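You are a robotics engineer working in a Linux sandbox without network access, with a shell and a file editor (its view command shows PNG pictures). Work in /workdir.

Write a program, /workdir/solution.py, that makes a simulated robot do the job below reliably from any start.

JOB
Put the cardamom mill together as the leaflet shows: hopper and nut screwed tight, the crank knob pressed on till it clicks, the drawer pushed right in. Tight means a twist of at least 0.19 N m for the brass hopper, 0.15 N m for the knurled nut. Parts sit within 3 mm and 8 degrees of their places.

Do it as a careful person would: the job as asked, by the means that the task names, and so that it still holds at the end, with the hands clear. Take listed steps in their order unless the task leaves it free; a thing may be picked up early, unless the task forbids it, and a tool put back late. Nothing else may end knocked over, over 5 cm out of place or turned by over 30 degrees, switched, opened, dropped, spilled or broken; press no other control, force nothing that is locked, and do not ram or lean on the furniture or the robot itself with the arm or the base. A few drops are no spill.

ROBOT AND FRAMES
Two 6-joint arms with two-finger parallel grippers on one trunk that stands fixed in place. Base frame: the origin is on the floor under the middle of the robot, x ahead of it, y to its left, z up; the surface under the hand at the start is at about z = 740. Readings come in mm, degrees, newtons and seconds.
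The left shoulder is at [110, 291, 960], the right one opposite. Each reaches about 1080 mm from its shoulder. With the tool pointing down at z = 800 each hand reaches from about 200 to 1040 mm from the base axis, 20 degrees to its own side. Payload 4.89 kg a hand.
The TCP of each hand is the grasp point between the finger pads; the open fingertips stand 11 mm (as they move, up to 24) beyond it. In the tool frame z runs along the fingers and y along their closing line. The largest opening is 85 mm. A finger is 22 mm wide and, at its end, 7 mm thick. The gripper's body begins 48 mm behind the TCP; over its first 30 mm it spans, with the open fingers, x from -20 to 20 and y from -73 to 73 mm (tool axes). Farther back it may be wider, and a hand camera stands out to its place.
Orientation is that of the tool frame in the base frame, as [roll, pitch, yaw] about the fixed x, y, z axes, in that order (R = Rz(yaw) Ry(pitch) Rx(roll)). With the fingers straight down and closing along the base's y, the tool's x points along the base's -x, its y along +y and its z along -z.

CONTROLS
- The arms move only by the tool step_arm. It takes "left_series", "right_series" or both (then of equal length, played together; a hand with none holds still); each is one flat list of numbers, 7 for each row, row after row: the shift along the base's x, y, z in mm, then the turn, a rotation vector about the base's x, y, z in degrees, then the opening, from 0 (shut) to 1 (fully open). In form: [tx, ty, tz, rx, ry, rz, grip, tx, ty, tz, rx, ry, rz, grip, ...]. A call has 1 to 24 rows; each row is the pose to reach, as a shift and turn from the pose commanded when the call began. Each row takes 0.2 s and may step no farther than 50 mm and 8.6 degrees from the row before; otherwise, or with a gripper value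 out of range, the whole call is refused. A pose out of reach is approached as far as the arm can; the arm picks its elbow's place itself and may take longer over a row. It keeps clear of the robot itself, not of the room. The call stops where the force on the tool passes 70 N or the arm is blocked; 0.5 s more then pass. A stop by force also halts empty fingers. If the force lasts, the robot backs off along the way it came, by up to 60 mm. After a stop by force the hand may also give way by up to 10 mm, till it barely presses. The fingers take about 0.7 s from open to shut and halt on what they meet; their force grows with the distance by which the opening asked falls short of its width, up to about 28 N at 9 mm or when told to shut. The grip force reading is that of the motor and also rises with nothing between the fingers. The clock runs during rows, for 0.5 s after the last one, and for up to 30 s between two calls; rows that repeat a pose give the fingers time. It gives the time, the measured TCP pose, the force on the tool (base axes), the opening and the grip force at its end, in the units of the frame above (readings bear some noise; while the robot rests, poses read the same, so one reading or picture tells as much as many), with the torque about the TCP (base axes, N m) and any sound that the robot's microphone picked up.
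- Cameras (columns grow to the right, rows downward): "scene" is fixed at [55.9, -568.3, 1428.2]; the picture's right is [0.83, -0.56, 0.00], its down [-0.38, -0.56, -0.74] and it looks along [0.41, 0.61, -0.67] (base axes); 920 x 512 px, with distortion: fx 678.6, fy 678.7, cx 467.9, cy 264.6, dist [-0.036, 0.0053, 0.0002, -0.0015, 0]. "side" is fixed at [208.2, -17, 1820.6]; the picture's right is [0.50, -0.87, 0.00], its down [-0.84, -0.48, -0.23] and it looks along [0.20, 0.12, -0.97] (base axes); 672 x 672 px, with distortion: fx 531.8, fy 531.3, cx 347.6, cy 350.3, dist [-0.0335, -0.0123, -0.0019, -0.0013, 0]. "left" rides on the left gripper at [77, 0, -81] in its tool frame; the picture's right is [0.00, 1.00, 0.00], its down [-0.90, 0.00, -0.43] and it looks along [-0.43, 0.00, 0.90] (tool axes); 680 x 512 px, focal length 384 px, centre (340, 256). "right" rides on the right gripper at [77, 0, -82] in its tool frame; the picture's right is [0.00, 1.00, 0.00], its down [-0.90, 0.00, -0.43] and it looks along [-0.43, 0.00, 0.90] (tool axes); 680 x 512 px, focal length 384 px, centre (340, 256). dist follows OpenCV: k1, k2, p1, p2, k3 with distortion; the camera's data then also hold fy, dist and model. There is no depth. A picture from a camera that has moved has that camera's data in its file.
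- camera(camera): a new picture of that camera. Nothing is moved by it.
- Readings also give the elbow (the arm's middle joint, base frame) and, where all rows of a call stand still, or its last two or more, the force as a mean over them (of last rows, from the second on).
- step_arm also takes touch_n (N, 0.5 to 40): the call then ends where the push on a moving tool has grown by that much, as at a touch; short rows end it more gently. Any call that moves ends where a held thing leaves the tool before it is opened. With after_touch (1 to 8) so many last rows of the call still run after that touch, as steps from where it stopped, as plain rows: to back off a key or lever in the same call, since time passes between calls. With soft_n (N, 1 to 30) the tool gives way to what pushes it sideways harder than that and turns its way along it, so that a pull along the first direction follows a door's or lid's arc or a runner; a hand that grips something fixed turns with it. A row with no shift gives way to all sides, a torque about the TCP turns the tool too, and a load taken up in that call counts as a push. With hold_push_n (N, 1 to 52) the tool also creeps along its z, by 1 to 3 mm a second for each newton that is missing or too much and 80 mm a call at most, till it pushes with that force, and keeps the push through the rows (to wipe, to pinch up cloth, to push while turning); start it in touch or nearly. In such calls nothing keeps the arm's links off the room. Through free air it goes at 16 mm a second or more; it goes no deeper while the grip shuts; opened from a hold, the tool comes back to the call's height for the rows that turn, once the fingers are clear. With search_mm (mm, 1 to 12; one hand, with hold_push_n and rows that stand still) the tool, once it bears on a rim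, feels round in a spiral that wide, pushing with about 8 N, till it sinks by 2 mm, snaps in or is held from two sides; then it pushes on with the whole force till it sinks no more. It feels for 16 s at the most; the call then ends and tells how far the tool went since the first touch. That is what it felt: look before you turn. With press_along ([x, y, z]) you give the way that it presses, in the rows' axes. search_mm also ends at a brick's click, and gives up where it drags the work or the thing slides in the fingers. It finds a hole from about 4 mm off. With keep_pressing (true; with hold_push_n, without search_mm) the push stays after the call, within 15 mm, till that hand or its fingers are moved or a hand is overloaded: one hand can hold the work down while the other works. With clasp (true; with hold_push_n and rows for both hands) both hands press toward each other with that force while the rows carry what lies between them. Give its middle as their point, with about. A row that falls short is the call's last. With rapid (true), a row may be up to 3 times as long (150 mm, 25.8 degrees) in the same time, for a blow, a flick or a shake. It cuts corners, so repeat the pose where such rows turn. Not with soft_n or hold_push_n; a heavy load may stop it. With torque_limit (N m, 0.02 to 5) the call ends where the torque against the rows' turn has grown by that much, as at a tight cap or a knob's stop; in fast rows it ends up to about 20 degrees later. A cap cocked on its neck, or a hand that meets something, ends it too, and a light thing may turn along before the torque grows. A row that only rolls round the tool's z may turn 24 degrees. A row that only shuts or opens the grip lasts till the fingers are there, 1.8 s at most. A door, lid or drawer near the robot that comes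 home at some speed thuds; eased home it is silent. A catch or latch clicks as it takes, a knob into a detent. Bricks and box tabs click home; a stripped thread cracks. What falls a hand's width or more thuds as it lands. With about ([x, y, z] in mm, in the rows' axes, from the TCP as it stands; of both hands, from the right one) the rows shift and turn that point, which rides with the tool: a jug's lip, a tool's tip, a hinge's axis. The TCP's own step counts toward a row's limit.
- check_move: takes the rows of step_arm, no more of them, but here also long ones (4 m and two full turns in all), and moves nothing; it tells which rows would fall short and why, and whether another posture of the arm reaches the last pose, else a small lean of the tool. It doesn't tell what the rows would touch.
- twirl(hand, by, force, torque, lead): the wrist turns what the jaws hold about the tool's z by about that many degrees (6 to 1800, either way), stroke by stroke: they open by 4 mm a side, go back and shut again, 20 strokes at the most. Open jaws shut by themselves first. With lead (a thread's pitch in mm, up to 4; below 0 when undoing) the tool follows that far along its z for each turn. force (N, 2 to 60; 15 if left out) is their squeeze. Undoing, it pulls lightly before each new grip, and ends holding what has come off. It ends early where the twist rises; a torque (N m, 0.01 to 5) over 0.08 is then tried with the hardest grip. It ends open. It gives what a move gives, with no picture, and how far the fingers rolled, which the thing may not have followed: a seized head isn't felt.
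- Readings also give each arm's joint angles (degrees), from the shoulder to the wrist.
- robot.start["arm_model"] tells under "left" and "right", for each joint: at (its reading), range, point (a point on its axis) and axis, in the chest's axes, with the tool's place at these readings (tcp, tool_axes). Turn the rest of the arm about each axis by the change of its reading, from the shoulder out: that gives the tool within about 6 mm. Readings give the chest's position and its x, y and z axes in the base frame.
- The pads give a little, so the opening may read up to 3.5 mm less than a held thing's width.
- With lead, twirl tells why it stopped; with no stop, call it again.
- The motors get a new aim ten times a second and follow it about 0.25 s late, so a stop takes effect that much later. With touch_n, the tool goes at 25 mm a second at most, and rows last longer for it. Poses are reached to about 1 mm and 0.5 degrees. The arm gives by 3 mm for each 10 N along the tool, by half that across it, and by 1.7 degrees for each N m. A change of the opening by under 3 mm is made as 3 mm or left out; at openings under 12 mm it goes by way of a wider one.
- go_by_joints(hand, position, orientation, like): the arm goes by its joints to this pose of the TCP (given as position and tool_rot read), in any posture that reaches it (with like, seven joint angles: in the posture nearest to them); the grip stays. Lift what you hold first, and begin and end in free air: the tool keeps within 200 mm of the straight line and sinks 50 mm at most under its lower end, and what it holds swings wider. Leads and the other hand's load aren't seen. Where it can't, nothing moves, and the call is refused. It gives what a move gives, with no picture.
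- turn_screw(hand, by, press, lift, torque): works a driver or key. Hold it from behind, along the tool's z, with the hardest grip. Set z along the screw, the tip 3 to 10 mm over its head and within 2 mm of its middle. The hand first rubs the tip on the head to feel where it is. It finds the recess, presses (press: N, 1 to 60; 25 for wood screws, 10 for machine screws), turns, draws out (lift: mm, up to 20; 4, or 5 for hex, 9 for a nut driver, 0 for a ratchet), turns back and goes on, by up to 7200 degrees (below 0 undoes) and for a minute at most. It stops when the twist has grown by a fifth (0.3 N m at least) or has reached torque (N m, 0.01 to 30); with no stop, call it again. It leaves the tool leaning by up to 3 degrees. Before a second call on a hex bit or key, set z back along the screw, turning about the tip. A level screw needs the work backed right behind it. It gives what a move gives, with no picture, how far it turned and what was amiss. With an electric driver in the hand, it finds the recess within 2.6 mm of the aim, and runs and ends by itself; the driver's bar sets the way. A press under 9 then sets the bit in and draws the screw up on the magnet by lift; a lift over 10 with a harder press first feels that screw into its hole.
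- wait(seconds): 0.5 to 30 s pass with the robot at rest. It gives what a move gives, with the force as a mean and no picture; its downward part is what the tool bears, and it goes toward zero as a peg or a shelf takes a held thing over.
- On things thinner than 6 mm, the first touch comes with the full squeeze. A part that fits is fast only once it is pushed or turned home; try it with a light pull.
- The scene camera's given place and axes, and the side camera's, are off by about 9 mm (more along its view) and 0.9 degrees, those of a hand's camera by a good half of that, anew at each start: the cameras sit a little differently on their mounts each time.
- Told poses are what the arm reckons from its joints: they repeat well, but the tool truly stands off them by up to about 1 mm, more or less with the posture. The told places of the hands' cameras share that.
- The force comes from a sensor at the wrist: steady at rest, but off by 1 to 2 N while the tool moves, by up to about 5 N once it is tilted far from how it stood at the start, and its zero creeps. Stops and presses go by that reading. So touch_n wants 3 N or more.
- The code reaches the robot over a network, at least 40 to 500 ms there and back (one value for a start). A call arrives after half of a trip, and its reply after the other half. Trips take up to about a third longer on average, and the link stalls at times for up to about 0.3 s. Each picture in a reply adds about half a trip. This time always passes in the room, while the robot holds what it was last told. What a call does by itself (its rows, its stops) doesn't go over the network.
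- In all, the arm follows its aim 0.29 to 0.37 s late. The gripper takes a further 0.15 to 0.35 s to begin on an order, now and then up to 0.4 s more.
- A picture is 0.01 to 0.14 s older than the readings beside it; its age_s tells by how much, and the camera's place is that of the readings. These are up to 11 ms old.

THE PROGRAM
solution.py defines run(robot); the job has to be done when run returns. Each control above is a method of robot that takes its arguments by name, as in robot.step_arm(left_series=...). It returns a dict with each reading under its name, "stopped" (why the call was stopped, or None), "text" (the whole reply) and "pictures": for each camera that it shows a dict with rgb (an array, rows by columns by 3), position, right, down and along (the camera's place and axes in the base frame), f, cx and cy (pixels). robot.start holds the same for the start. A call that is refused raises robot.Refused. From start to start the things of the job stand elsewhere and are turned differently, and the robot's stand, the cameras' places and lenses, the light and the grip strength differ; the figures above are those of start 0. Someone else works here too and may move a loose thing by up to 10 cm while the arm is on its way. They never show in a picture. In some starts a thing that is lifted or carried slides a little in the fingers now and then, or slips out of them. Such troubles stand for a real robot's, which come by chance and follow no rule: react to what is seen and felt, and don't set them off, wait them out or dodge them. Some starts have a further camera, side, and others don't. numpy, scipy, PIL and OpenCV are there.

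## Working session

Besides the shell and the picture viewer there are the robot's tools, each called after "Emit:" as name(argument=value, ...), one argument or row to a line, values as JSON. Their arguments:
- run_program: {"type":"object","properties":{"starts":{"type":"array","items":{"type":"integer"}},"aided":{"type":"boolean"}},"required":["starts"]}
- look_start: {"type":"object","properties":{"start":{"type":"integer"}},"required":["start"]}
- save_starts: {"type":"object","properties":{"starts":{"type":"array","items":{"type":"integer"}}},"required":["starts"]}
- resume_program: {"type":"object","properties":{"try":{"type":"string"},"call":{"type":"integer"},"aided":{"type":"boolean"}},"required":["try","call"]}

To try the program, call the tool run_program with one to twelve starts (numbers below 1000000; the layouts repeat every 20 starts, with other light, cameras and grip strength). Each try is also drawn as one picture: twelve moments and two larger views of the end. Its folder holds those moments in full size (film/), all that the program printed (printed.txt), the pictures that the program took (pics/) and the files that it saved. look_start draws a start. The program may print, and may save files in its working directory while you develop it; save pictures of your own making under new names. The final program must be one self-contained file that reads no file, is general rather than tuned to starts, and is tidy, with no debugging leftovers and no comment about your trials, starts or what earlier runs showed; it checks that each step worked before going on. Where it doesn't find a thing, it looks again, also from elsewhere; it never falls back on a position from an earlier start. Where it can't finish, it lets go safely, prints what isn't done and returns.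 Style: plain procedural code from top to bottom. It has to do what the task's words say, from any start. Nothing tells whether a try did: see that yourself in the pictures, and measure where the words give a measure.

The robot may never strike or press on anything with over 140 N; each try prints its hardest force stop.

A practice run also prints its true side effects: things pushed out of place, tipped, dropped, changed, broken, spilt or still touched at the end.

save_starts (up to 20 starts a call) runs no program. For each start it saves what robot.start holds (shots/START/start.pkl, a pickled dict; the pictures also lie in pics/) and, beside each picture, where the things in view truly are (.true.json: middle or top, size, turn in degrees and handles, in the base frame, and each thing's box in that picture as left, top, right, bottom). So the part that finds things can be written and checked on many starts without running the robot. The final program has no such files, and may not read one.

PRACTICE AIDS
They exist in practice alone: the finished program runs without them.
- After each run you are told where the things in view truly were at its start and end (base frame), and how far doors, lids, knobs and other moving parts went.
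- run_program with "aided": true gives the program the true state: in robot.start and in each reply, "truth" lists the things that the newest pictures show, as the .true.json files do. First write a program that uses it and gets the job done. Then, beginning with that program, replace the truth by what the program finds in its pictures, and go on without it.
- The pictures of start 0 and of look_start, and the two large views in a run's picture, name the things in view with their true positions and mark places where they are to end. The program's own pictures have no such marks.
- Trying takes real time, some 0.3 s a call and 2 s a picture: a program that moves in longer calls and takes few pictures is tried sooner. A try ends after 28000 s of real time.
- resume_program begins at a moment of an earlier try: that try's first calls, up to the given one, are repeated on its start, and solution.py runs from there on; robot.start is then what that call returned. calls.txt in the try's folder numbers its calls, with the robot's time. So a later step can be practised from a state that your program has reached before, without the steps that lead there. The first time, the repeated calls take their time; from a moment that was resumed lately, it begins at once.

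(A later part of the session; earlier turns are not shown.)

View /tmp/o.png

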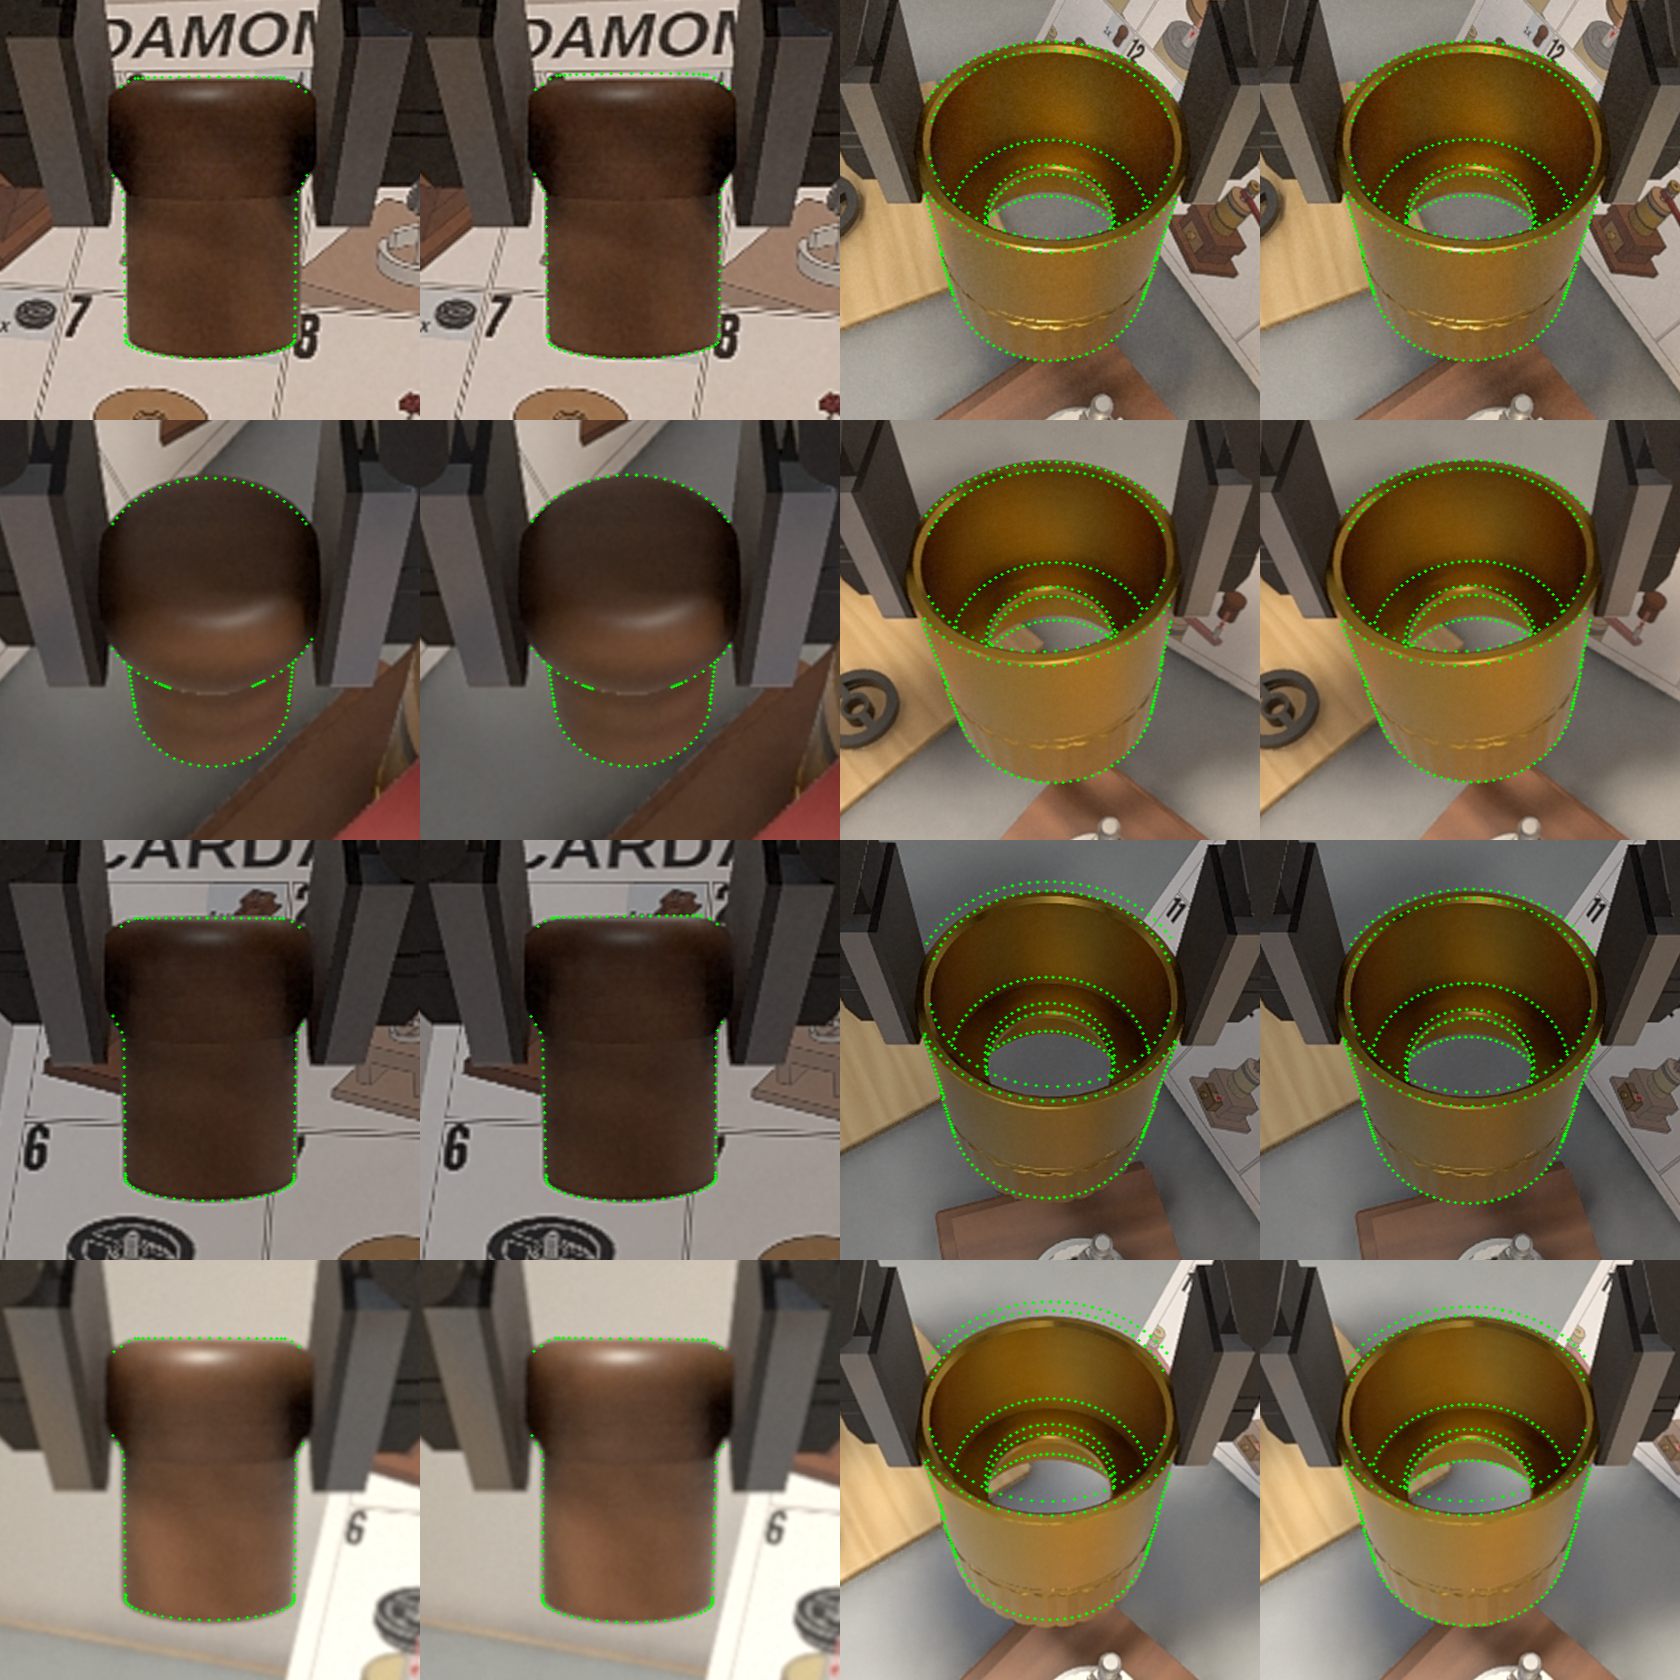

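```bash
cd /workdir && wc -l src/* && cat src/e_arm.py src/h_plan.py
```

```text
   61 src/a_geom.py
  125 src/b_shape.py
   30 src/c_models.py
  117 src/d_fit.py
  127 src/e_arm.py
   84 src/f_cal.py
  211 src/g_find.py
  196 src/h_plan.py
  684 src/i_job.py
 1635 total
# ---------------------------------------------------------------- the arms

HANDS = ("right", "left")
SIDE = {"left": 1, "right": -1}
state = {}
places = {}   # the pose of each thing that has been found
mounted = {}  # the parts on the mill, with their poses in the cabinet's frame


class Trouble(Exception):
    """A step did not work out."""


def call(control, **arguments):
    reply = getattr(state["robot"], control)(**arguments)
    state["now"].update(reply)
    if any(line.startswith("heard") and ("snap" in line or "click" in line) for line in reply["text"].splitlines()):
        state["fast"].add("knob")
    dev_call(control, arguments, reply)  # DEV
    return reply


def tool(hand):
    now = state["now"]
    return frame(now[hand + "_position"], Rotation.from_euler("xyz", now[hand + "_tool_rot"], degrees=True).as_matrix())


def opening(hand):
    return float(state["now"][hand + "_opening"])


def force(hand):
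    return np.array(state["now"][hand + "_contact_force"], float)


def pointing(p, yaw=0.0, lean=0.0):
    """A tool pose with the fingers down; a lean above 0 takes the camera up and over the TCP."""
    return frame(p, rot(Z * yaw) @ rot(Y * lean) @ DOWN)


def wrist(hand, place, axis):
    """For a TCP and the tool's z: the wrist's middle, the way the arm points, and the second wrist joint's axis."""
    middle = place - 242 * axis
    way = (middle - [60, 420 * SIDE[hand], 0]) * [1, 1, 0]
    ahead = rot(Z * SIDE[hand] * np.degrees(np.arcsin(min(1, 134 / norm(way))))) @ unit(way)
    return middle, ahead, unit(np.cross(axis, np.cross(Z, ahead)))


def to_numbers(hand, pose):
    """A tool pose as place, swing from the vertical and roll of the last joint: straight lines in these stay in range."""
    across = wrist(hand, pose[:3, 3], pose[:3, 2])[2]
    return np.r_[pose[:3, 3], swing(-Z, pose[:3, 2])[:2], heading(-across @ pose[:3, :3])]


def to_pose(hand, numbers):
    axis = rot([numbers[3], numbers[4], 0]) @ -Z
    across = wrist(hand, numbers[:3], axis)[2]
    return frame(numbers[:3], np.c_[-across, np.cross(across, axis), axis] @ rot(Z * -numbers[5]))


def path(hand, start, goals, step=46.0, degrees=7.5):
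    poses, a = [], to_numbers(hand, start)
    for goal in goals:
        b = to_numbers(hand, goal)
        fine = [to_pose(hand, a + (b - a) * k / 8) for k in range(9)]
        turned = max(norm(rotvec(p[:3, :3] @ q[:3, :3].T)) for p, q in zip(fine, fine[1:])) * 8
        n = int(max(1, np.ceil(norm((b - a)[:3]) / step), np.ceil(turned / degrees)))
        poses += [to_pose(hand, a + (b - a) * k / n) for k in range(1, n + 1)]
        a = b
    return poses


def series(hand, poses):
    """The poses as rows. A turn is counted on past a half turn, so that it keeps its sense."""
    aim, rows, turned = state["aim"][hand], [], np.zeros(3)
    for pose in poses:
        vector = rotvec(pose[:3, :3] @ aim[:3, :3].T)
        turned = min((vector + k * unit(vector) for k in (0, -360, 360)), key=lambda other: norm(other - turned))
        rows += [*(pose[:3, 3] - aim[:3, 3]), *turned, state["grip"][hand] / 85]
    return {hand + "_series": [float(number) for number in rows]}


def play(hand, poses, **options):
    """Runs through the poses and tells whether it was stopped. state["aim"] keeps the commanded pose."""
    for first in range(0, len(poses), 24):
        part = poses[first:first + 24]
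        stopped = call("step_arm", **series(hand, part), **options)["stopped"]
        state["aim"][hand] = tool(hand) if stopped or "hold_push_n" in options else part[-1]
        if hand in state["held"] and ("left the tool" in (stopped or "") or opening(hand) < 3):
            raise Trouble(f"the {state['held'].pop(hand)[0]} slipped out")
        if stopped:
            return True
    return False


def move(hand, *goals, step=46.0, degrees=7.5):
    """A move through free air, made good once if it ends off its last goal."""
    for _ in range(2):
        poses = path(hand, state["aim"][hand], goals, step, degrees)
        stopped = play(hand, poses + poses[-1:] * 2)
        state["aim"][hand], goals = tool(hand), goals[-1:]
        miss = norm((tool(hand) - goals[0])[:3, 3])
        if stopped or miss < 1.5:
            break
    if stopped or miss > 4:
        state["barred"].append((hand, goals[0]))
        raise Trouble(f"the {hand} arm was held up")


def feel(hand, *goals, step=2.5, touch=3):
    """A slow move that ends at a touch; tells whether there was one."""
    poses = path(hand, state["aim"][hand], goals, step)
    return play(hand, poses + poses[-1:] * 2, touch_n=touch)


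def set_grip(hand, width):
    width = float(np.clip(width, 0, 85))
    if width != state["grip"][hand]:
        state["grip"][hand] = width
        play(hand, [state["aim"][hand]])


def look(hand):
    picture = state["robot"].camera(camera=hand)["pictures"][hand]
    view = make_view(picture, hand, tool(hand), opening(hand))
    dev_saw(hand, picture, view)  # DEV
    return view
# ---------------------------------------------------------------- keeping clear and choosing grips

ANY = range(0, 360, 15)
# The ways to hold each part, the best first: its width there, the place (x, y), the fingertips' heights and the hand's turns.
HOLDS = {
    "shaft": [(10, (0, 0), (88, 93), range(30, 390, 60))],
    "cone burr": [(19.7, (0, 0), (15.5, 18), ANY)],
    "ring burr": [(38.8, (0, 0), (12, 15), (0, 180, 20, 200, 160, 340)), (47.6, (0, 0), (12, 15), (90, 270))],
    "hopper": [(56.8, (0, 0), (46, 49), ANY)],
    "bearing ring": [(57, (0, 0), (8, 10), ANY)],
    "lid": [(56.8, (0, 0), (2, 4, 6), ANY)],
    "crank": [(19.8, (0, 0), (2, 4, 7), (0, 180)), (19.8, (0, 0), (7,), (90, 270)), (13.4, (30, 0), (1.5,), (0, 180)),
              (7, (70, 0), (11, 14), ANY)],
    "washer": [(21.8, (0, 0), (-1, 1), ANY)],
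    "nut": [(25.6, (0, 0), (4, 7), ANY)],
    "knob": [(28, (0, 0), (18, 21), ANY)],
    "drawer": [(56, (0, -26), (12, 18), (90, 270)), (56, (0, 10), (12, 18), (90, 270))],
}
# The hand's greatest lean at the mill; how far a part may slide home by itself; its tilt when it lies on its side.
MOST_LEAN = {"shaft": 80, "cone burr": 30, "ring burr": 40, "hopper": 0, "nut": 0, "washer": 10, "knob": 60, "drawer": 40}
MOST_FALL = {"cone burr": 80, "ring burr": 32, "lid": 10, "washer": 6}
LYING = {"cone burr": 99, "knob": 83, "ring burr": 90, "hopper": 90, "bearing ring": 90, "nut": 90, "crank": 90}
SPARE = 16
BACK = shift(0, 0, -45)


def block(xs, ys, zs, gap):
    """Points all over the faces of a box."""
    points = np.stack(np.meshgrid(*(np.linspace(a, b, int((b - a) / gap) + 2) for a, b in (xs, ys, zs))), -1)
    outer = np.ones(points.shape[:3], bool)
    outer[1:-1, 1:-1, 1:-1] = False
    return points[outer]


@functools.cache
def hand_points(width):
    """Points on the fingers, and on the rest of the hand with its camera."""
    tip, gap = finger_reach(width), width / 2
    finger = np.vstack([block((-11, 11), (gap, gap + 7), (tip - 38, tip), 5),
                        block((-8, 8), (gap + 7, gap + 14), (tip - 39, tip - 7), 7),
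                        block((-15, 15), (gap + 2, gap + 34), (tip - 62, tip - 34), 7)])
    body = [block((-20, 20), (-73, 73), (-78, -48), 11), block((-38, 38), (-45, 45), (-142, -78), 11),
            block((61, 93), (-16, 16), (-97, -65), 11), block((38, 85), (-16, 16), (-110, -95), 11)]
    return np.vstack([finger, finger * [1, -1, 1]]), np.vstack(body)


def room(things):
    """Height maps of the things, each grown by so many mm."""
    heights = height_map(things)
    return {margin: cv2.dilate(heights, cv2.getStructuringElement(cv2.MORPH_ELLIPSE if margin < 20 else cv2.MORPH_RECT, (margin + 1,) * 2))
            for margin in (2, 8, 16, 50)}


def clearance(pose, width, maps, margins=(2, 8)):
    fingers, body = hand_points(width)
    return min(above(maps[margins[0]], apply(pose, fingers)).min(), above(maps[margins[1]], apply(pose, body)).min() - 3)


def arm_points(hand, pose):
    """Points under the wrist's joints and the forearm, and the first wrist joint's place ahead of and above the shoulder."""
    middle, ahead, across = wrist(hand, pose[:3, 3], pose[:3, 2])
    first = middle - 100 * across
    end = first + SIDE[hand] * 127 * np.cross(Z, ahead)
    points = np.array([middle, first, (first + end) / 2, end, end - 80 * ahead + 25 * Z, end - 160 * ahead + 50 * Z]) - 60 * Z
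    return points, (first - [60, 420 * SIDE[hand], 0]) @ ahead, first[2] - 960, ahead


def strain(hand, poses, widths, maps):
    """How awkward the hardest of these poses is for the hand; infinite if it can't take one of them."""
    worst = 0.0
    for pose in poses:
        free = min(clearance(pose, width, maps) for width in widths)
        if free < 0 or any(h == hand and norm((p - pose)[:3, 3]) < 50 and abs(p - pose)[:3, :3].max() < 0.3 for h, p in state["barred"]):
            return np.inf
        points, out, up, ahead = arm_points(hand, pose)
        used = np.array([150 / max(out, 1), np.hypot(out, up) / 800, to_numbers(hand, pose)[5] / 165, pose[:3, 2] @ np.cross(Z, ahead) / 0.92])
        if abs(used).max() > 1 or above(maps[50], points).min() < 0 or abs(points[:, 1]).max() > state["breadth"]:
            return np.inf
        crowded = clearance(pose, widths[-1], maps, (8, 16)) < 0
        worst = max(worst, 7 * (1 + pose[2, 2]) + (used ** 8).sum() + 0.8 * crowded + max(0, 2 - free) / 4
                    + max(0, -SIDE[hand] * pose[1, 3]) / 220)
    return worst + 0.3 * (hand != state["hand"])


def easiest(options, widths, things, hands=HANDS):
    """Of the options, each a list of poses, the hand and the one that suit best; earlier ones are preferred."""
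    maps = room(things)
    ways = [(strain(hand, poses, widths, maps) + k / len(options), hand, poses) for k, poses in enumerate(options) for hand in hands]
    cost, hand, poses = min(ways, key=lambda way: way[0])
    return (hand, poses) if cost < np.inf else (None, None)


def grips(name, pose, most_lean, holds=None):
    """The ways to take the part, each with its cost, width, turn, lean and the tool's pose in the part's frame."""
    up, top = pose[2, :3], SHAPES[name]["hulls"][0][:, 2].max()
    for i, (width, (x, y), heights, turns) in enumerate(HOLDS[name][:holds]):
        if 45 < tilt(pose) < 135 and name in (*ROUND, "shaft"):
            turns = heading(up), heading(up) + 180
        elif turns is ANY:
            turns = np.add(ANY, heading(up))
        for angle, lean in itertools.product(turns, range(-170, 190, 10)):
            plumb = np.degrees(np.arctan2(up @ rot(Z * angle)[:, 0], up[2]))
            if abs(lean) > most_lean or abs(wrap(lean - plumb)) > 60:
                continue
            sine = abs(np.sin(np.radians(lean)))
            for (j, height), (k, beyond) in itertools.product(enumerate(heights), enumerate((5, 2, 0) if sine > 0.6 else (5,))):
                height = height + 11 * sine ** 2
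                height = top - height if abs(lean) > 90 and name != "shaft" else height
                place = shift(x, y, height) @ turn(Z, angle) @ turn(Y, lean) @ frame(R=DOWN) @ shift(0, 0, beyond * sine - finger_reach(width))
                yield dict(cost=i + 0.25 * j + 0.6 * k, width=width, angle=angle, lean=lean, pose=place)


def routes(name, pose, ways, goals, hands=HANDS):
    """How to bring the part to a goal in one of these grips, the easiest first, as (cost, hand, grip, goal).
    goals(hand, grip, maps) gives the goals with their costs."""
    maps, picks, found = room(all_but(name)), [], []
    for grip, hand in itertools.product(ways, hands):
        at, width = pose @ grip["pose"], grip["width"]
        picks.append((grip["cost"] + strain(hand, [at, at @ BACK], (width, width + SPARE), maps), hand, grip))
    for cost, hand, grip in sorted(picks, key=lambda pick: pick[0]):
        if cost == np.inf or (found and cost > found[0][0]) or len(found) > 600:
            break
        found += [(cost + more, hand, grip, goal) for more, goal in goals(hand, grip, maps) if more < np.inf]
        found.sort(key=lambda route: route[0])
    return found


def free_spots(name, near):
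    """Flat, free places among the furniture, the nearest first."""
    heights, area = height_map(all_but(name)), np.zeros(SIZE, np.uint8)
    around = np.ones((int(SHAPES[name]["reach"]) // 2 * 2 + 13,) * 2)
    corners = np.vstack([apply(places[thing], SHAPES[thing]["corners"]) for thing in FURNITURE if thing in places])
    cv2.fillConvexPoly(area, cv2.convexHull(cells(np.vstack([corners + 70 * Y, corners - 70 * Y]))), 1)
    flat = (cv2.dilate(heights, around) == cv2.erode(heights, around)) & (heights < TABLE + 11) & (cv2.erode(area, around) > 0)
    rows, columns = np.nonzero(flat)
    points, spots = np.c_[CORNER + CELL * np.c_[columns, rows], heights[rows, columns]], []
    while len(points) and len(spots) < 8:
        spots.append(points[norm(points - near).argmin()])
        points = points[norm(points - spots[-1]) > 70]
    return spots


def resting(name, rest, near):
    """Goals (see routes) at which the part comes to rest at this tilt, out of the way."""
    spots = free_spots(name, near)
    if name == "shaft":
        spots = [(places["draining board"] @ SOCKET)[:3, 3]] if "draining board" in places else []

    def goals(hand, grip, maps):
        lying = turn(Y, -rest * np.sign(grip["lean"])) @ turn(Z, -grip["angle"])
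        lying[2, 3] -= apply(lying, SHAPES[name]["corners"])[:, 2].min()
        lying[:2, 3] -= apply(lying, SHAPES[name]["middle"])[:2]
        for spot, yaw in itertools.product(spots, range(0, 360, 30)):
            goal, width = frame(spot, rot(Z * yaw)) @ lying, grip["width"]
            yield strain(hand, [shift(0, 0, 2) @ goal @ grip["pose"]], (width, width + SPARE), maps) + norm(spot - near) / 200, goal
    return goals


def travel(hand, goal):
    """Rises straight up, passes over all that is in the way, and comes straight down to the goal."""
    start, maps, points = state["aim"][hand], room(places), np.vstack(hand_points(round(opening(hand))))
    if hand in state["held"]:
        name, held = state["held"][hand]
        points = np.vstack([points, apply(held, SHAPES[name]["corners"])])
    far = hand not in state["held"] and norm((goal - start)[:2, 3]) > 150
    heights = np.maximum(maps[16], TABLE + (215 if state["doubt"] else 150 if far else 65))
    poses, levels = [start.copy(), *path(hand, start, [goal], 15, 2.5)], []
    for pose in poses:
        arm, out, _, ahead = arm_points(hand, pose)
        if pose is not poses[0] and pose is not poses[-1]:
            pose[:3, 3] += ahead * max(0, 150 - out)
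        levels.append(pose[2, 3] + max(0, 10 - above(heights, apply(pose, points)).min(), -above(maps[50], arm).min()))
    for k, pose in enumerate(poses):
        pose[2, 3] = max(levels[max(0, k - 4):k + 5])
    check = [*poses[::len(poses) // 20 + 1], poses[-1], goal]
    verdict = state["robot"].check_move(**series(hand, check))["text"]
    if "fall short" in verdict:
        log('check', verdict)  # DEV
        state["barred"].append((hand, goal))
        raise Trouble(f"the {hand} arm can't get there")
    rise, sink = ([pose] * (2 if pose[2, 3] > end[2, 3] + 5 else 0) for pose, end in ((poses[0], start), (poses[-1], goal)))
    move(hand, *rise, *poses[3:-1:3], *sink, goal, step=30 if hand in state["held"] and len(poses) < 4 else 48)


def park(hand):
    rest = pointing([470, 480 * SIDE[hand], 1200])
    if norm((state["aim"][hand] - rest)[:3, 3]) > 10:
        travel(hand, rest)


def use(hand):
    """Gets the other hand out of this one's way."""
    if hand is None:
        raise Trouble("neither hand has room")
    state["hand"] = hand
    park(HANDS[1 - HANDS.index(hand)])
```

```bash
cd /workdir && sed -n 1,420p src/i_job.py
```

```text
# ---------------------------------------------------------------- looking round

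SURVEY = ((450, 240, 0, 25), (680, 240, 0, 25), (750, 130, 0, 0), (500, 40, -20, 0), (520, 140, 90, 0), (560, 380, -90, 0))


def note(name, pose):
    """Notes a thing's pose. What is mounted goes with the cabinet."""
    places[name] = pose
    if name in mounted:
        mounted[name] = inv(places["cabinet"]) @ pose
    if name == "cabinet":
        places.update({part: pose @ at for part, at in mounted.items()})


def survey():
    """Looks over the whole table, from a little elsewhere each time, and finds what is not where it was."""
    stage('survey')  # DEV
    views, aside = [], np.sin(2.4 * state["surveys"])
    state["surveys"] += 1
    for hand in HANDS:
        use(hand)
        park(hand)
        set_grip(hand, 85)
        for x, y, yaw, lean in SURVEY:
            move(hand, pointing([x, (y + 30 * aside) * SIDE[hand], 1045], (yaw + 12 * aside) * SIDE[hand], lean))
            views.append(look(hand))
        if hand not in state["grey"]:
            calibrate(hand, views[-len(SURVEY):])
    for name in [name for name in places if name in LOOKS and name not in mounted]:
        near = seeing(views, places[name], SHAPES[name])
        pose, score = fit(SHAPES[name], places[name], near, (1, 1, 1, 2, 2, 2), others=neighbours(name, places[name]))
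        log('still', name, '%.2f' % score, '%.1f' % unlikeness(name, pose, near))  # DEV
        if score < 0.45 or norm((pose - places[name])[:3, 3]) > 3 or name in HOLDS and unlikeness(name, pose, near) > 3.5:
            for gone in [name, *mounted] if name == "cabinet" else [name]:
                del places[gone]
    layer = edge_layers(views)
    for name in LOOKS:
        if name in HOLDS and "leaflet" not in places:
            find_leaflet(room_points(views))
        if name not in places and name not in mounted:
            feet = [0] if name in FURNITURE else [0, 10, 18] + [76, 152] * (state["surveys"] > 2)
            pose = search(name, views, layer, np.add(feet, TABLE))
            if pose is not None:
                note(name, pose)
    breadth = max([600] + [abs(places[name][1, 3]) + 390 for name in FURNITURE if name in places])
    state.update(views=views, doubt="cabinet" not in places, breadth=breadth)


def need(name):
    """Makes sure that it is known where the cabinet and this thing are."""
    if state["doubt"] or name not in places:
        survey()
    if state["doubt"] or name not in places:
        raise Trouble(f"the {'cabinet' if state['doubt'] else name} isn't found")


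def study(hand, anchor):
    """Two views, from left and right, of what the hand would hold at the anchor."""
    set_grip(hand, 85)
    views = []
    for side in (1, -1):
        options = [[shift(0, 0, up) @ anchor @ shift(x, side * y, -70)] for up in (0, 40, 90) for y in (45, 20) for x in (-40, -10, 20)]
        _, poses = easiest(options, [85], places, [hand])
        if poses:
            travel(hand, poses[0])
            views.append(look(hand))
    if not views:
        state["barred"].append((hand, anchor))
        raise Trouble("there is no room to look from")
    return views


def refit_cabinet(views):
    """Follows the cabinet, which may have slid or turned a little, if the views show it."""
    pose = places["cabinet"]
    options = dict(slack=(1.5, 1.5, 0.15, 0.02, 0.02, 1), others=neighbours("cabinet", pose))
    if sum(len(visible_edges(SHAPES["cabinet"], pose, view, options["others"])[0]) for view in views) < 50:
        log('cabinet out of sight')  # DEV
        return
    best = fit(SHAPES["cabinet"], pose, views, **options)
    if best[1] < 0.55:
        poses = [pose @ shift(x, y) @ turn(Z, angle) for angle in range(-28, 12, 4) for x, y in 4 * np.array(SIDEWAYS)[:5, :2]]
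        best = max(best, scan("cabinet", poses, views, **options), key=lambda result: result[1])
    log('cabinet', ps(best[0]), '%.2f' % best[1], 'moved', (inv(pose) @ best[0])[:3, 3])  # DEV
    if best[1] < 0.38:
        state["doubt"] = True
        raise Trouble("the cabinet isn't where it was")
    note("cabinet", best[0])


def refit_held(hand, view):
    """Finds how the part lies in the fingers, where it may have slid."""
    name, held = state["held"][hand]
    own, pads = [dict(view, camera=state["mount"][hand])], apply(inv(held), Z * 15)
    pose, score = fit(SHAPES[name], held, own, (1.5, 0.7, 0.4, 1, 2, 3), pivot=pads)
    slides = [shift(x, 0, z + 15) @ turn(Y, angle) @ shift(0, 0, -15) @ held for x in (-4, 0, 4) for z in (0, 4) for angle in (-12, -6, 0, 6, 12)]
    slid, better = scan(name, slides, own, slack=(2, 0.5, 2, 1, 5, 5), pivot=pads)
    log('held', name, *(f"| {(p - held)[:3, 3]} {rotvec(p[:3, :3] @ held[:3, :3].T)} {s:.2f}" for p, s in ((pose, score), (slid, better))))  # DEV
    if max(score, better) < 0.3:
        raise Trouble(f"the {name} lies amiss in the fingers")
    state["held"][hand] = name, slid if better > score + 0.08 else pose


def find_shaft(views):
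    """The shaft as it leans in its play. Its turn is noted."""
    upright = places["shaft"]
    options = dict(slack=(0.2, 0.2, 0.3, 2, 2, 3), pivot=Z * 10, others=neighbours("shaft", upright))
    leans = np.linspace(-1.6, 1.6, 5)
    pose, score = scan("shaft", [upright @ frame(Z * 10, rot([a, b, 0])) @ shift(0, 0, -10) for a in leans for b in leans], views, **options)
    if "crank" not in mounted:
        spun, better = scan("shaft", [pose @ turn(Z, angle) for angle in range(-90, 90, 10)], views, **options)
        log('spin', ps(pose), '%.2f' % score, ps(spun), '%.2f' % better)  # DEV
        pose, score = (spun, better) if better > score + 0.04 else (pose, score)
        note("shaft", frame(upright[:3, 3], rot(Z * heading(pose[:3, 0]))))
    log('shaft tip', apply(inv(places["cabinet"]) @ pose, Z * 129.5), '%.1f %.2f' % (heading(pose[:3, 0]), score))  # DEV
    return pose if score > 0.25 else upright


def find_crank(views, sweep=12):
    """Notes how the crank points: drooping on the shaft, or, once the nut is on, leaning with it."""
    level = frame(apply(places["cabinet"], Z * (SEATS["crank"] + 0.3)), rot(Z * heading(places["crank"][:3, 0])))
    if "nut" in state["fast"]:
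        droops, options = [np.eye(4), shift(2.5) @ turn(Y, 1.5)], dict(slack=(0.2, 0.2, 0.2, 0.5, 0.5, 4), pivot=Z * -94)
    else:
        droops = [np.eye(4), shift(2.5) @ turn(Y, 4), shift(2.5) @ turn(Y, 8), shift(0, 2.5), shift(0, -2.5)]
        options = dict(slack=(2, 2, 0.7, 2, 3, 4), pivot=Z * 6)
    poses = [level @ turn(Z, angle) @ droop for angle in range(-sweep, sweep + 1, 3) for droop in droops]
    others = neighbours("crank", level)
    kept = scan("crank", [places["crank"]], views, slack=(0.7, 0.7, 0.5, 0.4, 0.4, 1), others=others)
    swept = scan("crank", poses, views, others=others, **options)
    pose, score = swept if swept[1] > kept[1] + 0.04 else kept
    log('kept/swept', *(f"| {apply(inv(places['cabinet']) @ p, [70, 0, 23.5])} {s:.2f}" for p, s in (kept, swept)))  # DEV
    log('crank', ps(inv(places["cabinet"]) @ pose), 'heading %.1f %.2f' % (heading(pose[:3, 0]), score))  # DEV
    if score < 0.4 and sweep < 180:
        find_crank(views, 180)
    elif score > 0.3:
        note("crank", pose)
        if "knob" in mounted:
            note("knob", pose @ KNOB)


# ---------------------------------------------------------------- taking parts up and setting them down

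# Heights over the cabinet's foot: where each part's underside ends up, and where its key (hexagon, lugs, square) first meets.
SEATS = {"shaft": 56, "cone burr": 76, "ring burr": 76, "hopper": 76, "bearing ring": 127.8, "lid": 141.8,
         "crank": 159.6, "washer": 171.4, "nut": 175.5, "knob": 165.3, "drawer": 12}
KEYS = {"cone burr": 160, "ring burr": 86.5, "crank": 171}
# How far above its seat a part stops until it is screwed or pressed home.
SHORT = {"hopper": 10, "nut": 6.3, "knob": 4}
# While the nut is screwed on, the crank points to the left hand, which steadies it.
CRANK_HEADING = 90
KNOB = shift(70, 0, 5.7)
# The drawer in front of its opening, started in it, and right in.
LANE, SHUT = (shift(0, -94, 14), shift(0, -52, 14)), shift(0, -5.7, 12)


def seats(name):
    """The poses in which the part may go onto the mill."""
    cabinet = places["cabinet"]
    if name == "drawer":
        return [cabinet @ LANE[1]]
    point = (places["crank"] @ KNOB)[:3, 3] if name == "knob" else apply(cabinet, Z * SEATS[name])
    shaft = heading(places["shaft"][:3, 0]) if "shaft" in mounted else CRANK_HEADING
    yaws = {"shaft": CRANK_HEADING + np.array([0, 180]), "cone burr": shaft + np.arange(0, 360, 60),
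            "ring burr": heading(cabinet[:3, 0]) + np.array([0, 180]), "bearing ring": heading(cabinet[:3, 0]) + np.array([0, 180]),
            "crank": [CRANK_HEADING + wrap(shaft - CRANK_HEADING, 90)]}
    return [frame(point, rot(Z * yaw)) for yaw in yaws.get(name, range(0, 360, 30))]


def entry(name, seat):
    """The height at which the part first meets the mill on its way down."""
    return seat[2, 3] + {"shaft": 20, "knob": 18}.get(name, 185.7 - SEATS[name])


def hover(name, seat, grip):
    """A tool pose short of the seat, from which the camera sees both the part and where it goes."""
    if name == "drawer":
        return seat @ inv(LANE[1]) @ LANE[0] @ shift(0, -4, 25) @ grip
    pose = shift(0, 0, entry(name, seat) + (24 if name == "shaft" else 14) - seat[2, 3]) @ seat @ grip
    aside = HOLDS[name][0][0] / 2 + 8 + 20 * norm(pose[:2, 2])
    return frame((16 * pose[:3, 1] - aside * unit(pose[:3, 0] * [1, 1, 0])) * [1, 1, 0]) @ pose


def fall(name, pose, width, maps):
    """How far above its seat the part has to be let go for the hand, which would end at this pose, to stay clear."""
    return max(0.0, 0.5 - clearance(shift(0, 0, SHORT.get(name, 0) / 2) @ pose, width, maps))


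def routes_to_mill(name, pose):
    options = seats(name)

    def goals(hand, grip, maps):
        for seat in options:
            drop = fall(name, seat @ grip["pose"], grip["width"], maps)
            if drop <= MOST_FALL.get(name, 0):
                poses = [shift(0, 0, drop + SHORT.get(name, 0) / 2) @ seat @ grip["pose"], hover(name, seat, grip["pose"])]
                roll = to_numbers(hand, poses[0])[5] if name in ("hopper", "nut") else 80
                yield strain(hand, poses, [grip["width"]], maps) + drop / 12 + ((roll - 80) / 60) ** 2, seat
    return routes(name, pose, grips(name, pose, MOST_LEAN.get(name, 20), 2), goals, ["right"] if name == "nut" else HANDS)


def choose_route(name):
    """Hand, grip and goal for the part, and whether that goal is on the mill or only a better place to take it from."""
    pose, tried = places[name], []
    for _, hand, grip, goal in routes_to_mill(name, pose)[:1]:
        return hand, grip, goal, True
    for _, hand, grip, goal in routes(name, pose, grips(name, pose, 70), resting(name, 0, pose[:3, 3])):
        if len(tried) < 10 and all(abs(goal - other).max() > (60 if name in ROUND else 0.8) for other in tried):
            tried.append(goal)
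            if routes_to_mill(name, goal):
                return hand, grip, goal, False
    if name in LYING and tilt(pose) > 45:
        for _, hand, grip, goal in routes(name, pose, grips(name, pose, 180), resting(name, LYING[name], pose[:3, 3] + 80 * X))[:1]:
            return hand, grip, goal, False
    del places[name]
    raise Trouble(f"there is no way to take the {name}")


def confirm(name, views, first):
    """Refits a loose part to close views, or gives it up as not being there."""
    pose = places.pop(name)
    options = dict(slack=(4, 4, 3, 10, 10, 10), others=neighbours(name, pose))
    if first:
        upright = frame(apply(pose, SHAPES[name]["middle"]), rot(Z * heading(pose[:3, 0]))) @ frame(-SHAPES[name]["middle"])
        pose = scan(name, [shift(4 * x, 4 * y) @ start for start in [pose] + [upright] * (tilt(pose) < 30) for x, y, _ in SIDEWAYS], views, **options)[0]
        pose, score = fit_turns(name, pose, views, **options)
    else:
        pose = fit(SHAPES[name], pose, views, spreads=(1.5, 1, 0.8, 0.8), **options)[0]
        score = fit(SHAPES[name], pose, views[-1:], (0.5, 0.5, 0.5, 1, 1, 1), (1, 0.8), options["others"])[1]
    log('close', name, ps(pose), '%.2f' % score, 'unlike %.1f' % unlikeness(name, pose, views))  # DEV
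    if score < 0.36:
        raise Trouble(f"the {name} isn't where it was")
    places[name] = pose


def take(hand, name, grip, views):
    width = grip["width"]
    set_grip(hand, width + SPARE)
    travel(hand, places[name] @ grip["pose"] @ BACK)
    confirm(name, views + [look(hand)], False)
    pose = places.pop(name)
    goal = pose @ grip["pose"]
    if feel(hand, goal, step=5, touch=6):
        log('touched', (inv(goal) @ tool(hand))[:3, 3])  # DEV
        move(hand, state["aim"][hand] @ shift(0, 0, -2))
    arrived = norm((tool(hand) - goal)[:3, 3]) < 4.5
    if arrived:
        set_grip(hand, 0)
    log('gripped', name, opening(hand), 'off', (inv(goal) @ tool(hand))[:3, 3], 'F', force(hand))  # DEV
    if not arrived or abs(opening(hand) - width) > min(7.5, width / 2):
        set_grip(hand, max(width, opening(hand)) + SPARE)
        move(hand, state["aim"][hand] @ BACK)
        raise Trouble(f"the grip on the {name} failed")
    state["held"][hand] = name, inv(tool(hand)) @ pose
    state["taken"] = grip, pose
    move(hand, shift(0, 0, 25) @ state["aim"][hand], step=10)


def release(hand):
    """Opens the fingers; gives the pose in which the part was let go."""
    name, held = state["held"].pop(hand)
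    pose = tool(hand) @ held
    set_grip(hand, opening(hand) + SPARE)
    return pose


def set_down(hand, goal):
    name, held = state["held"][hand]
    travel(hand, shift(0, 0, 35) @ goal @ inv(held))
    feel(hand, shift(0, 0, -3) @ goal @ inv(held), touch=4)
    places[name] = release(hand)
    move(hand, state["aim"][hand] @ BACK)


def fetch(name):
    """Takes the part in a grip that suits the mill, setting it down another way first if need be. Gives hand and seat."""
    for _ in range(4):
        need(name)
        stage(name + ' pick')  # DEV
        hand, grip, _, _ = choose_route(name)
        use(hand)
        views = study(hand, places[name] @ grip["pose"])
        confirm(name, views, True)
        hand, grip, goal, direct = choose_route(name)
        log('route', name, hand, direct, 'pick', to_numbers(hand, places[name] @ grip['pose']), 'place', to_numbers(hand, goal @ grip['pose']), grip['cost'])  # DEV
        use(hand)
        take(hand, name, grip, views)
        if direct:
            return hand, goal
        set_down(hand, goal)
    raise Trouble(f"the {name} won't lie so that it can be mounted")


def let_go():
    """Sets down what a hand holds, on a free spot or else where it came from, and takes the hands out of the way."""
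    for hand in HANDS[::-1]:
        if hand in state["held"]:
            name, (grip, origin) = state["held"][hand][0], state["taken"]
            goals = [goal for rest in (0, LYING.get(name, 0)) for goal in resting(name, rest, origin[:3, 3])(hand, grip, room(places))]
            cost, goal = min(goals, key=lambda goal: goal[0], default=(np.inf, None))
            set_down(hand, goal if cost < np.inf else origin)
        elif opening(hand) > state["grip"][hand] + 3:
            set_grip(hand, opening(hand) + SPARE)
        park(hand)


# ---------------------------------------------------------------- putting parts on

SIDEWAYS = [(0, 0, 0), (1, 0, 0), (-1, 0, 0), (0, 1, 0), (0, -1, 0), (1, 1, 0), (-1, -1, 0), (1, -1, 0), (-1, 1, 0)]
TWISTS = [(0, 0, 0), (0, 0, 5), (0, 0, -5), *SIDEWAYS[1:5], (0, 0, 10), (0, 0, -10), (0, 0, 16), (0, 0, -16), (0, 0, 23), (0, 0, -23), (0, 0, 30)]


def lower(hand, name, seat, mouth):
    """Lowers the held part from over the mouth to its seat, trying to the sides where it sticks. Tells whether it got there."""
    grip, top = inv(state["held"][hand][1]), entry(name, seat)
    drop = min(fall(name, seat @ grip, state["taken"][0]["width"], room(places)), MOST_FALL.get(name, 0))
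    goal = seat[2, 3] + SHORT.get(name, 0) + drop
    floor = goal if drop else goal - 4

    def at(height, offset):
        way = np.clip((top - 6 - height) / 15, 0, 1)
        return frame([*(mouth + way * (seat[:2, 3] - mouth) + offset[:2]), height], rot(Z * offset[2]) @ seat[:3, :3]) @ grip

    level, base, offset, tries = top, np.zeros(3), np.zeros(3), list(SIDEWAYS)
    while tries:
        last, offset = offset, base + tries.pop(0)
        move(hand, at(level + 8, last), at(level + 8, offset), at(level + 3, offset), step=10)
        feel(hand, *(at(height, offset) for height in np.arange(level, floor, -2.4)), at(floor, offset))
        reached = (tool(hand) @ inv(grip))[2, 3]
        log('peck', name, offset, 'z %.1f' % (reached - places["cabinet"][2, 3]), 'goal %.1f' % (goal - places["cabinet"][2, 3]), 'F', force(hand))  # DEV
        if reached < goal + (1.7 if name == "nut" else 3):
            return True
        if reached < level - 3:
            keyed = abs(reached - places["cabinet"][2, 3] - KEYS.get(name, 0)) < 3
            level, base, tries = reached, offset, list(TWISTS if keyed else SIDEWAYS)
    if reached < min(top - 20, seat[2, 3] + MOST_FALL.get(name, 0)):
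        return True
    move(hand, at(level + 8, offset), at(top + 14, offset), step=10)
    return False


def slide_in(hand):
    """Starts the held drawer into its opening. Tells whether it went in."""
    cabinet, grip = places["cabinet"], inv(state["held"][hand][1])
    for x, z, _ in SIDEWAYS[:7]:
        start, end = (cabinet @ shift(x, 0, z) @ place @ grip for place in LANE)
        move(hand, shift(0, 0, 4) @ start, start, step=10)
        feel(hand, end, touch=7)
        reached = (inv(cabinet) @ tool(hand) @ inv(grip))[:3, 3]
        log('slide', reached, 'F', force(hand))  # DEV
        if reached[1] > -64:
            return True
        move(hand, start, step=10)
    return False


def put_on(name):
    """Brings the part to the mill and lowers or slides it into place; the hand still holds it then."""
    hand, seat = fetch(name)
    stage(name + ' put')  # DEV
    for _ in range(3):
        travel(hand, hover(name, seat, inv(state["held"][hand][1])))
        views = [look(hand)]
        refit_held(hand, views[0])
        refit_cabinet(views)
        if name == "knob":
            find_crank(views)
        elif name not in ("shaft", "drawer"):
            shaft = find_shaft(views)
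        seat = max(seats(name), key=lambda other: other[:3, 0] @ seat[:3, 0])
        if name == "knob":
            mouth = apply(places["crank"], [70, 0, 23.5])[:2]
        elif name in ("shaft", "hopper", "drawer"):
            mouth = seat[:2, 3].copy()
        else:
            mouth = apply(shaft, Z * 129.5)[:2]
        if name in ("crank", "washer", "nut"):
            seat[:2, 3] = apply(shaft, Z * (SEATS[name] - SEATS["shaft"]))[:2]
        state["fast"].discard(name)
        if slide_in(hand) if name == "drawer" else lower(hand, name, seat, mouth):
            mounted[name] = None
            note(name, frame(seat[:3, 3], rot(Z * heading((tool(hand) @ state["held"][hand][1])[:3, 0]))))
            return
    raise Trouble(f"the {name} won't go on")


def view_mill():
    """Looks from both sides at where the hand has just worked."""
    views = study(state["hand"], state["aim"][state["hand"]])
    refit_cabinet(views)
    return views


def inspect(name):
    """Tells whether the part on the mill is on its seat. If it has to be taken again, it no longer counts as mounted."""
    stage(name + ' inspect')  # DEV
    views = view_mill()
    if name in ("crank", "nut", "knob"):
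        find_crank(views)
    cabinet, pose = places["cabinet"], places[name]
    seat, way = frame([*pose[:2, 3], cabinet[2, 3] + SEATS[name]], pose[:3, :3]), Z
    starts, most, slack = [seat], entry(name, seat) - seat[2, 3] + 3, (1, 1, 2, 2, 2, 5)
    if name == "drawer":
        seat, way = cabinet @ SHUT, -cabinet[:3, 1]
        starts, most, slack = [seat], 64, (2, 2, 0.5, 1, 1, 2)
    elif name == "shaft":
        starts = [find_shaft(views)]
    elif name in ("washer", "nut"):
        starts = [shift(2 * x, 2 * y) @ seat for x, y, _ in SIDEWAYS[:5]]
    poses = [frame(way * far) @ start for start in starts for far in np.arange(0, most, 3.5)]
    pose, score = scan(name, poses, views, slack=slack, others=neighbours(name, pose))
    far = (pose - seat)[:3, 3] @ way
    log('inspect', name, ps(inv(cabinet) @ pose), 'far %.1f score %.2f' % (far, score))  # DEV
    seated = far < {"washer": 4.5, "drawer": 2.2}.get(name, 3)
    if score < 0.3 or not (seated or name in (*SHORT, "drawer")):
        del mounted[name], places[name]
        if score > 0.3:
            note(name, pose)
        raise Trouble(f"the {name} isn't on its seat")
    if name != "shaft":
```

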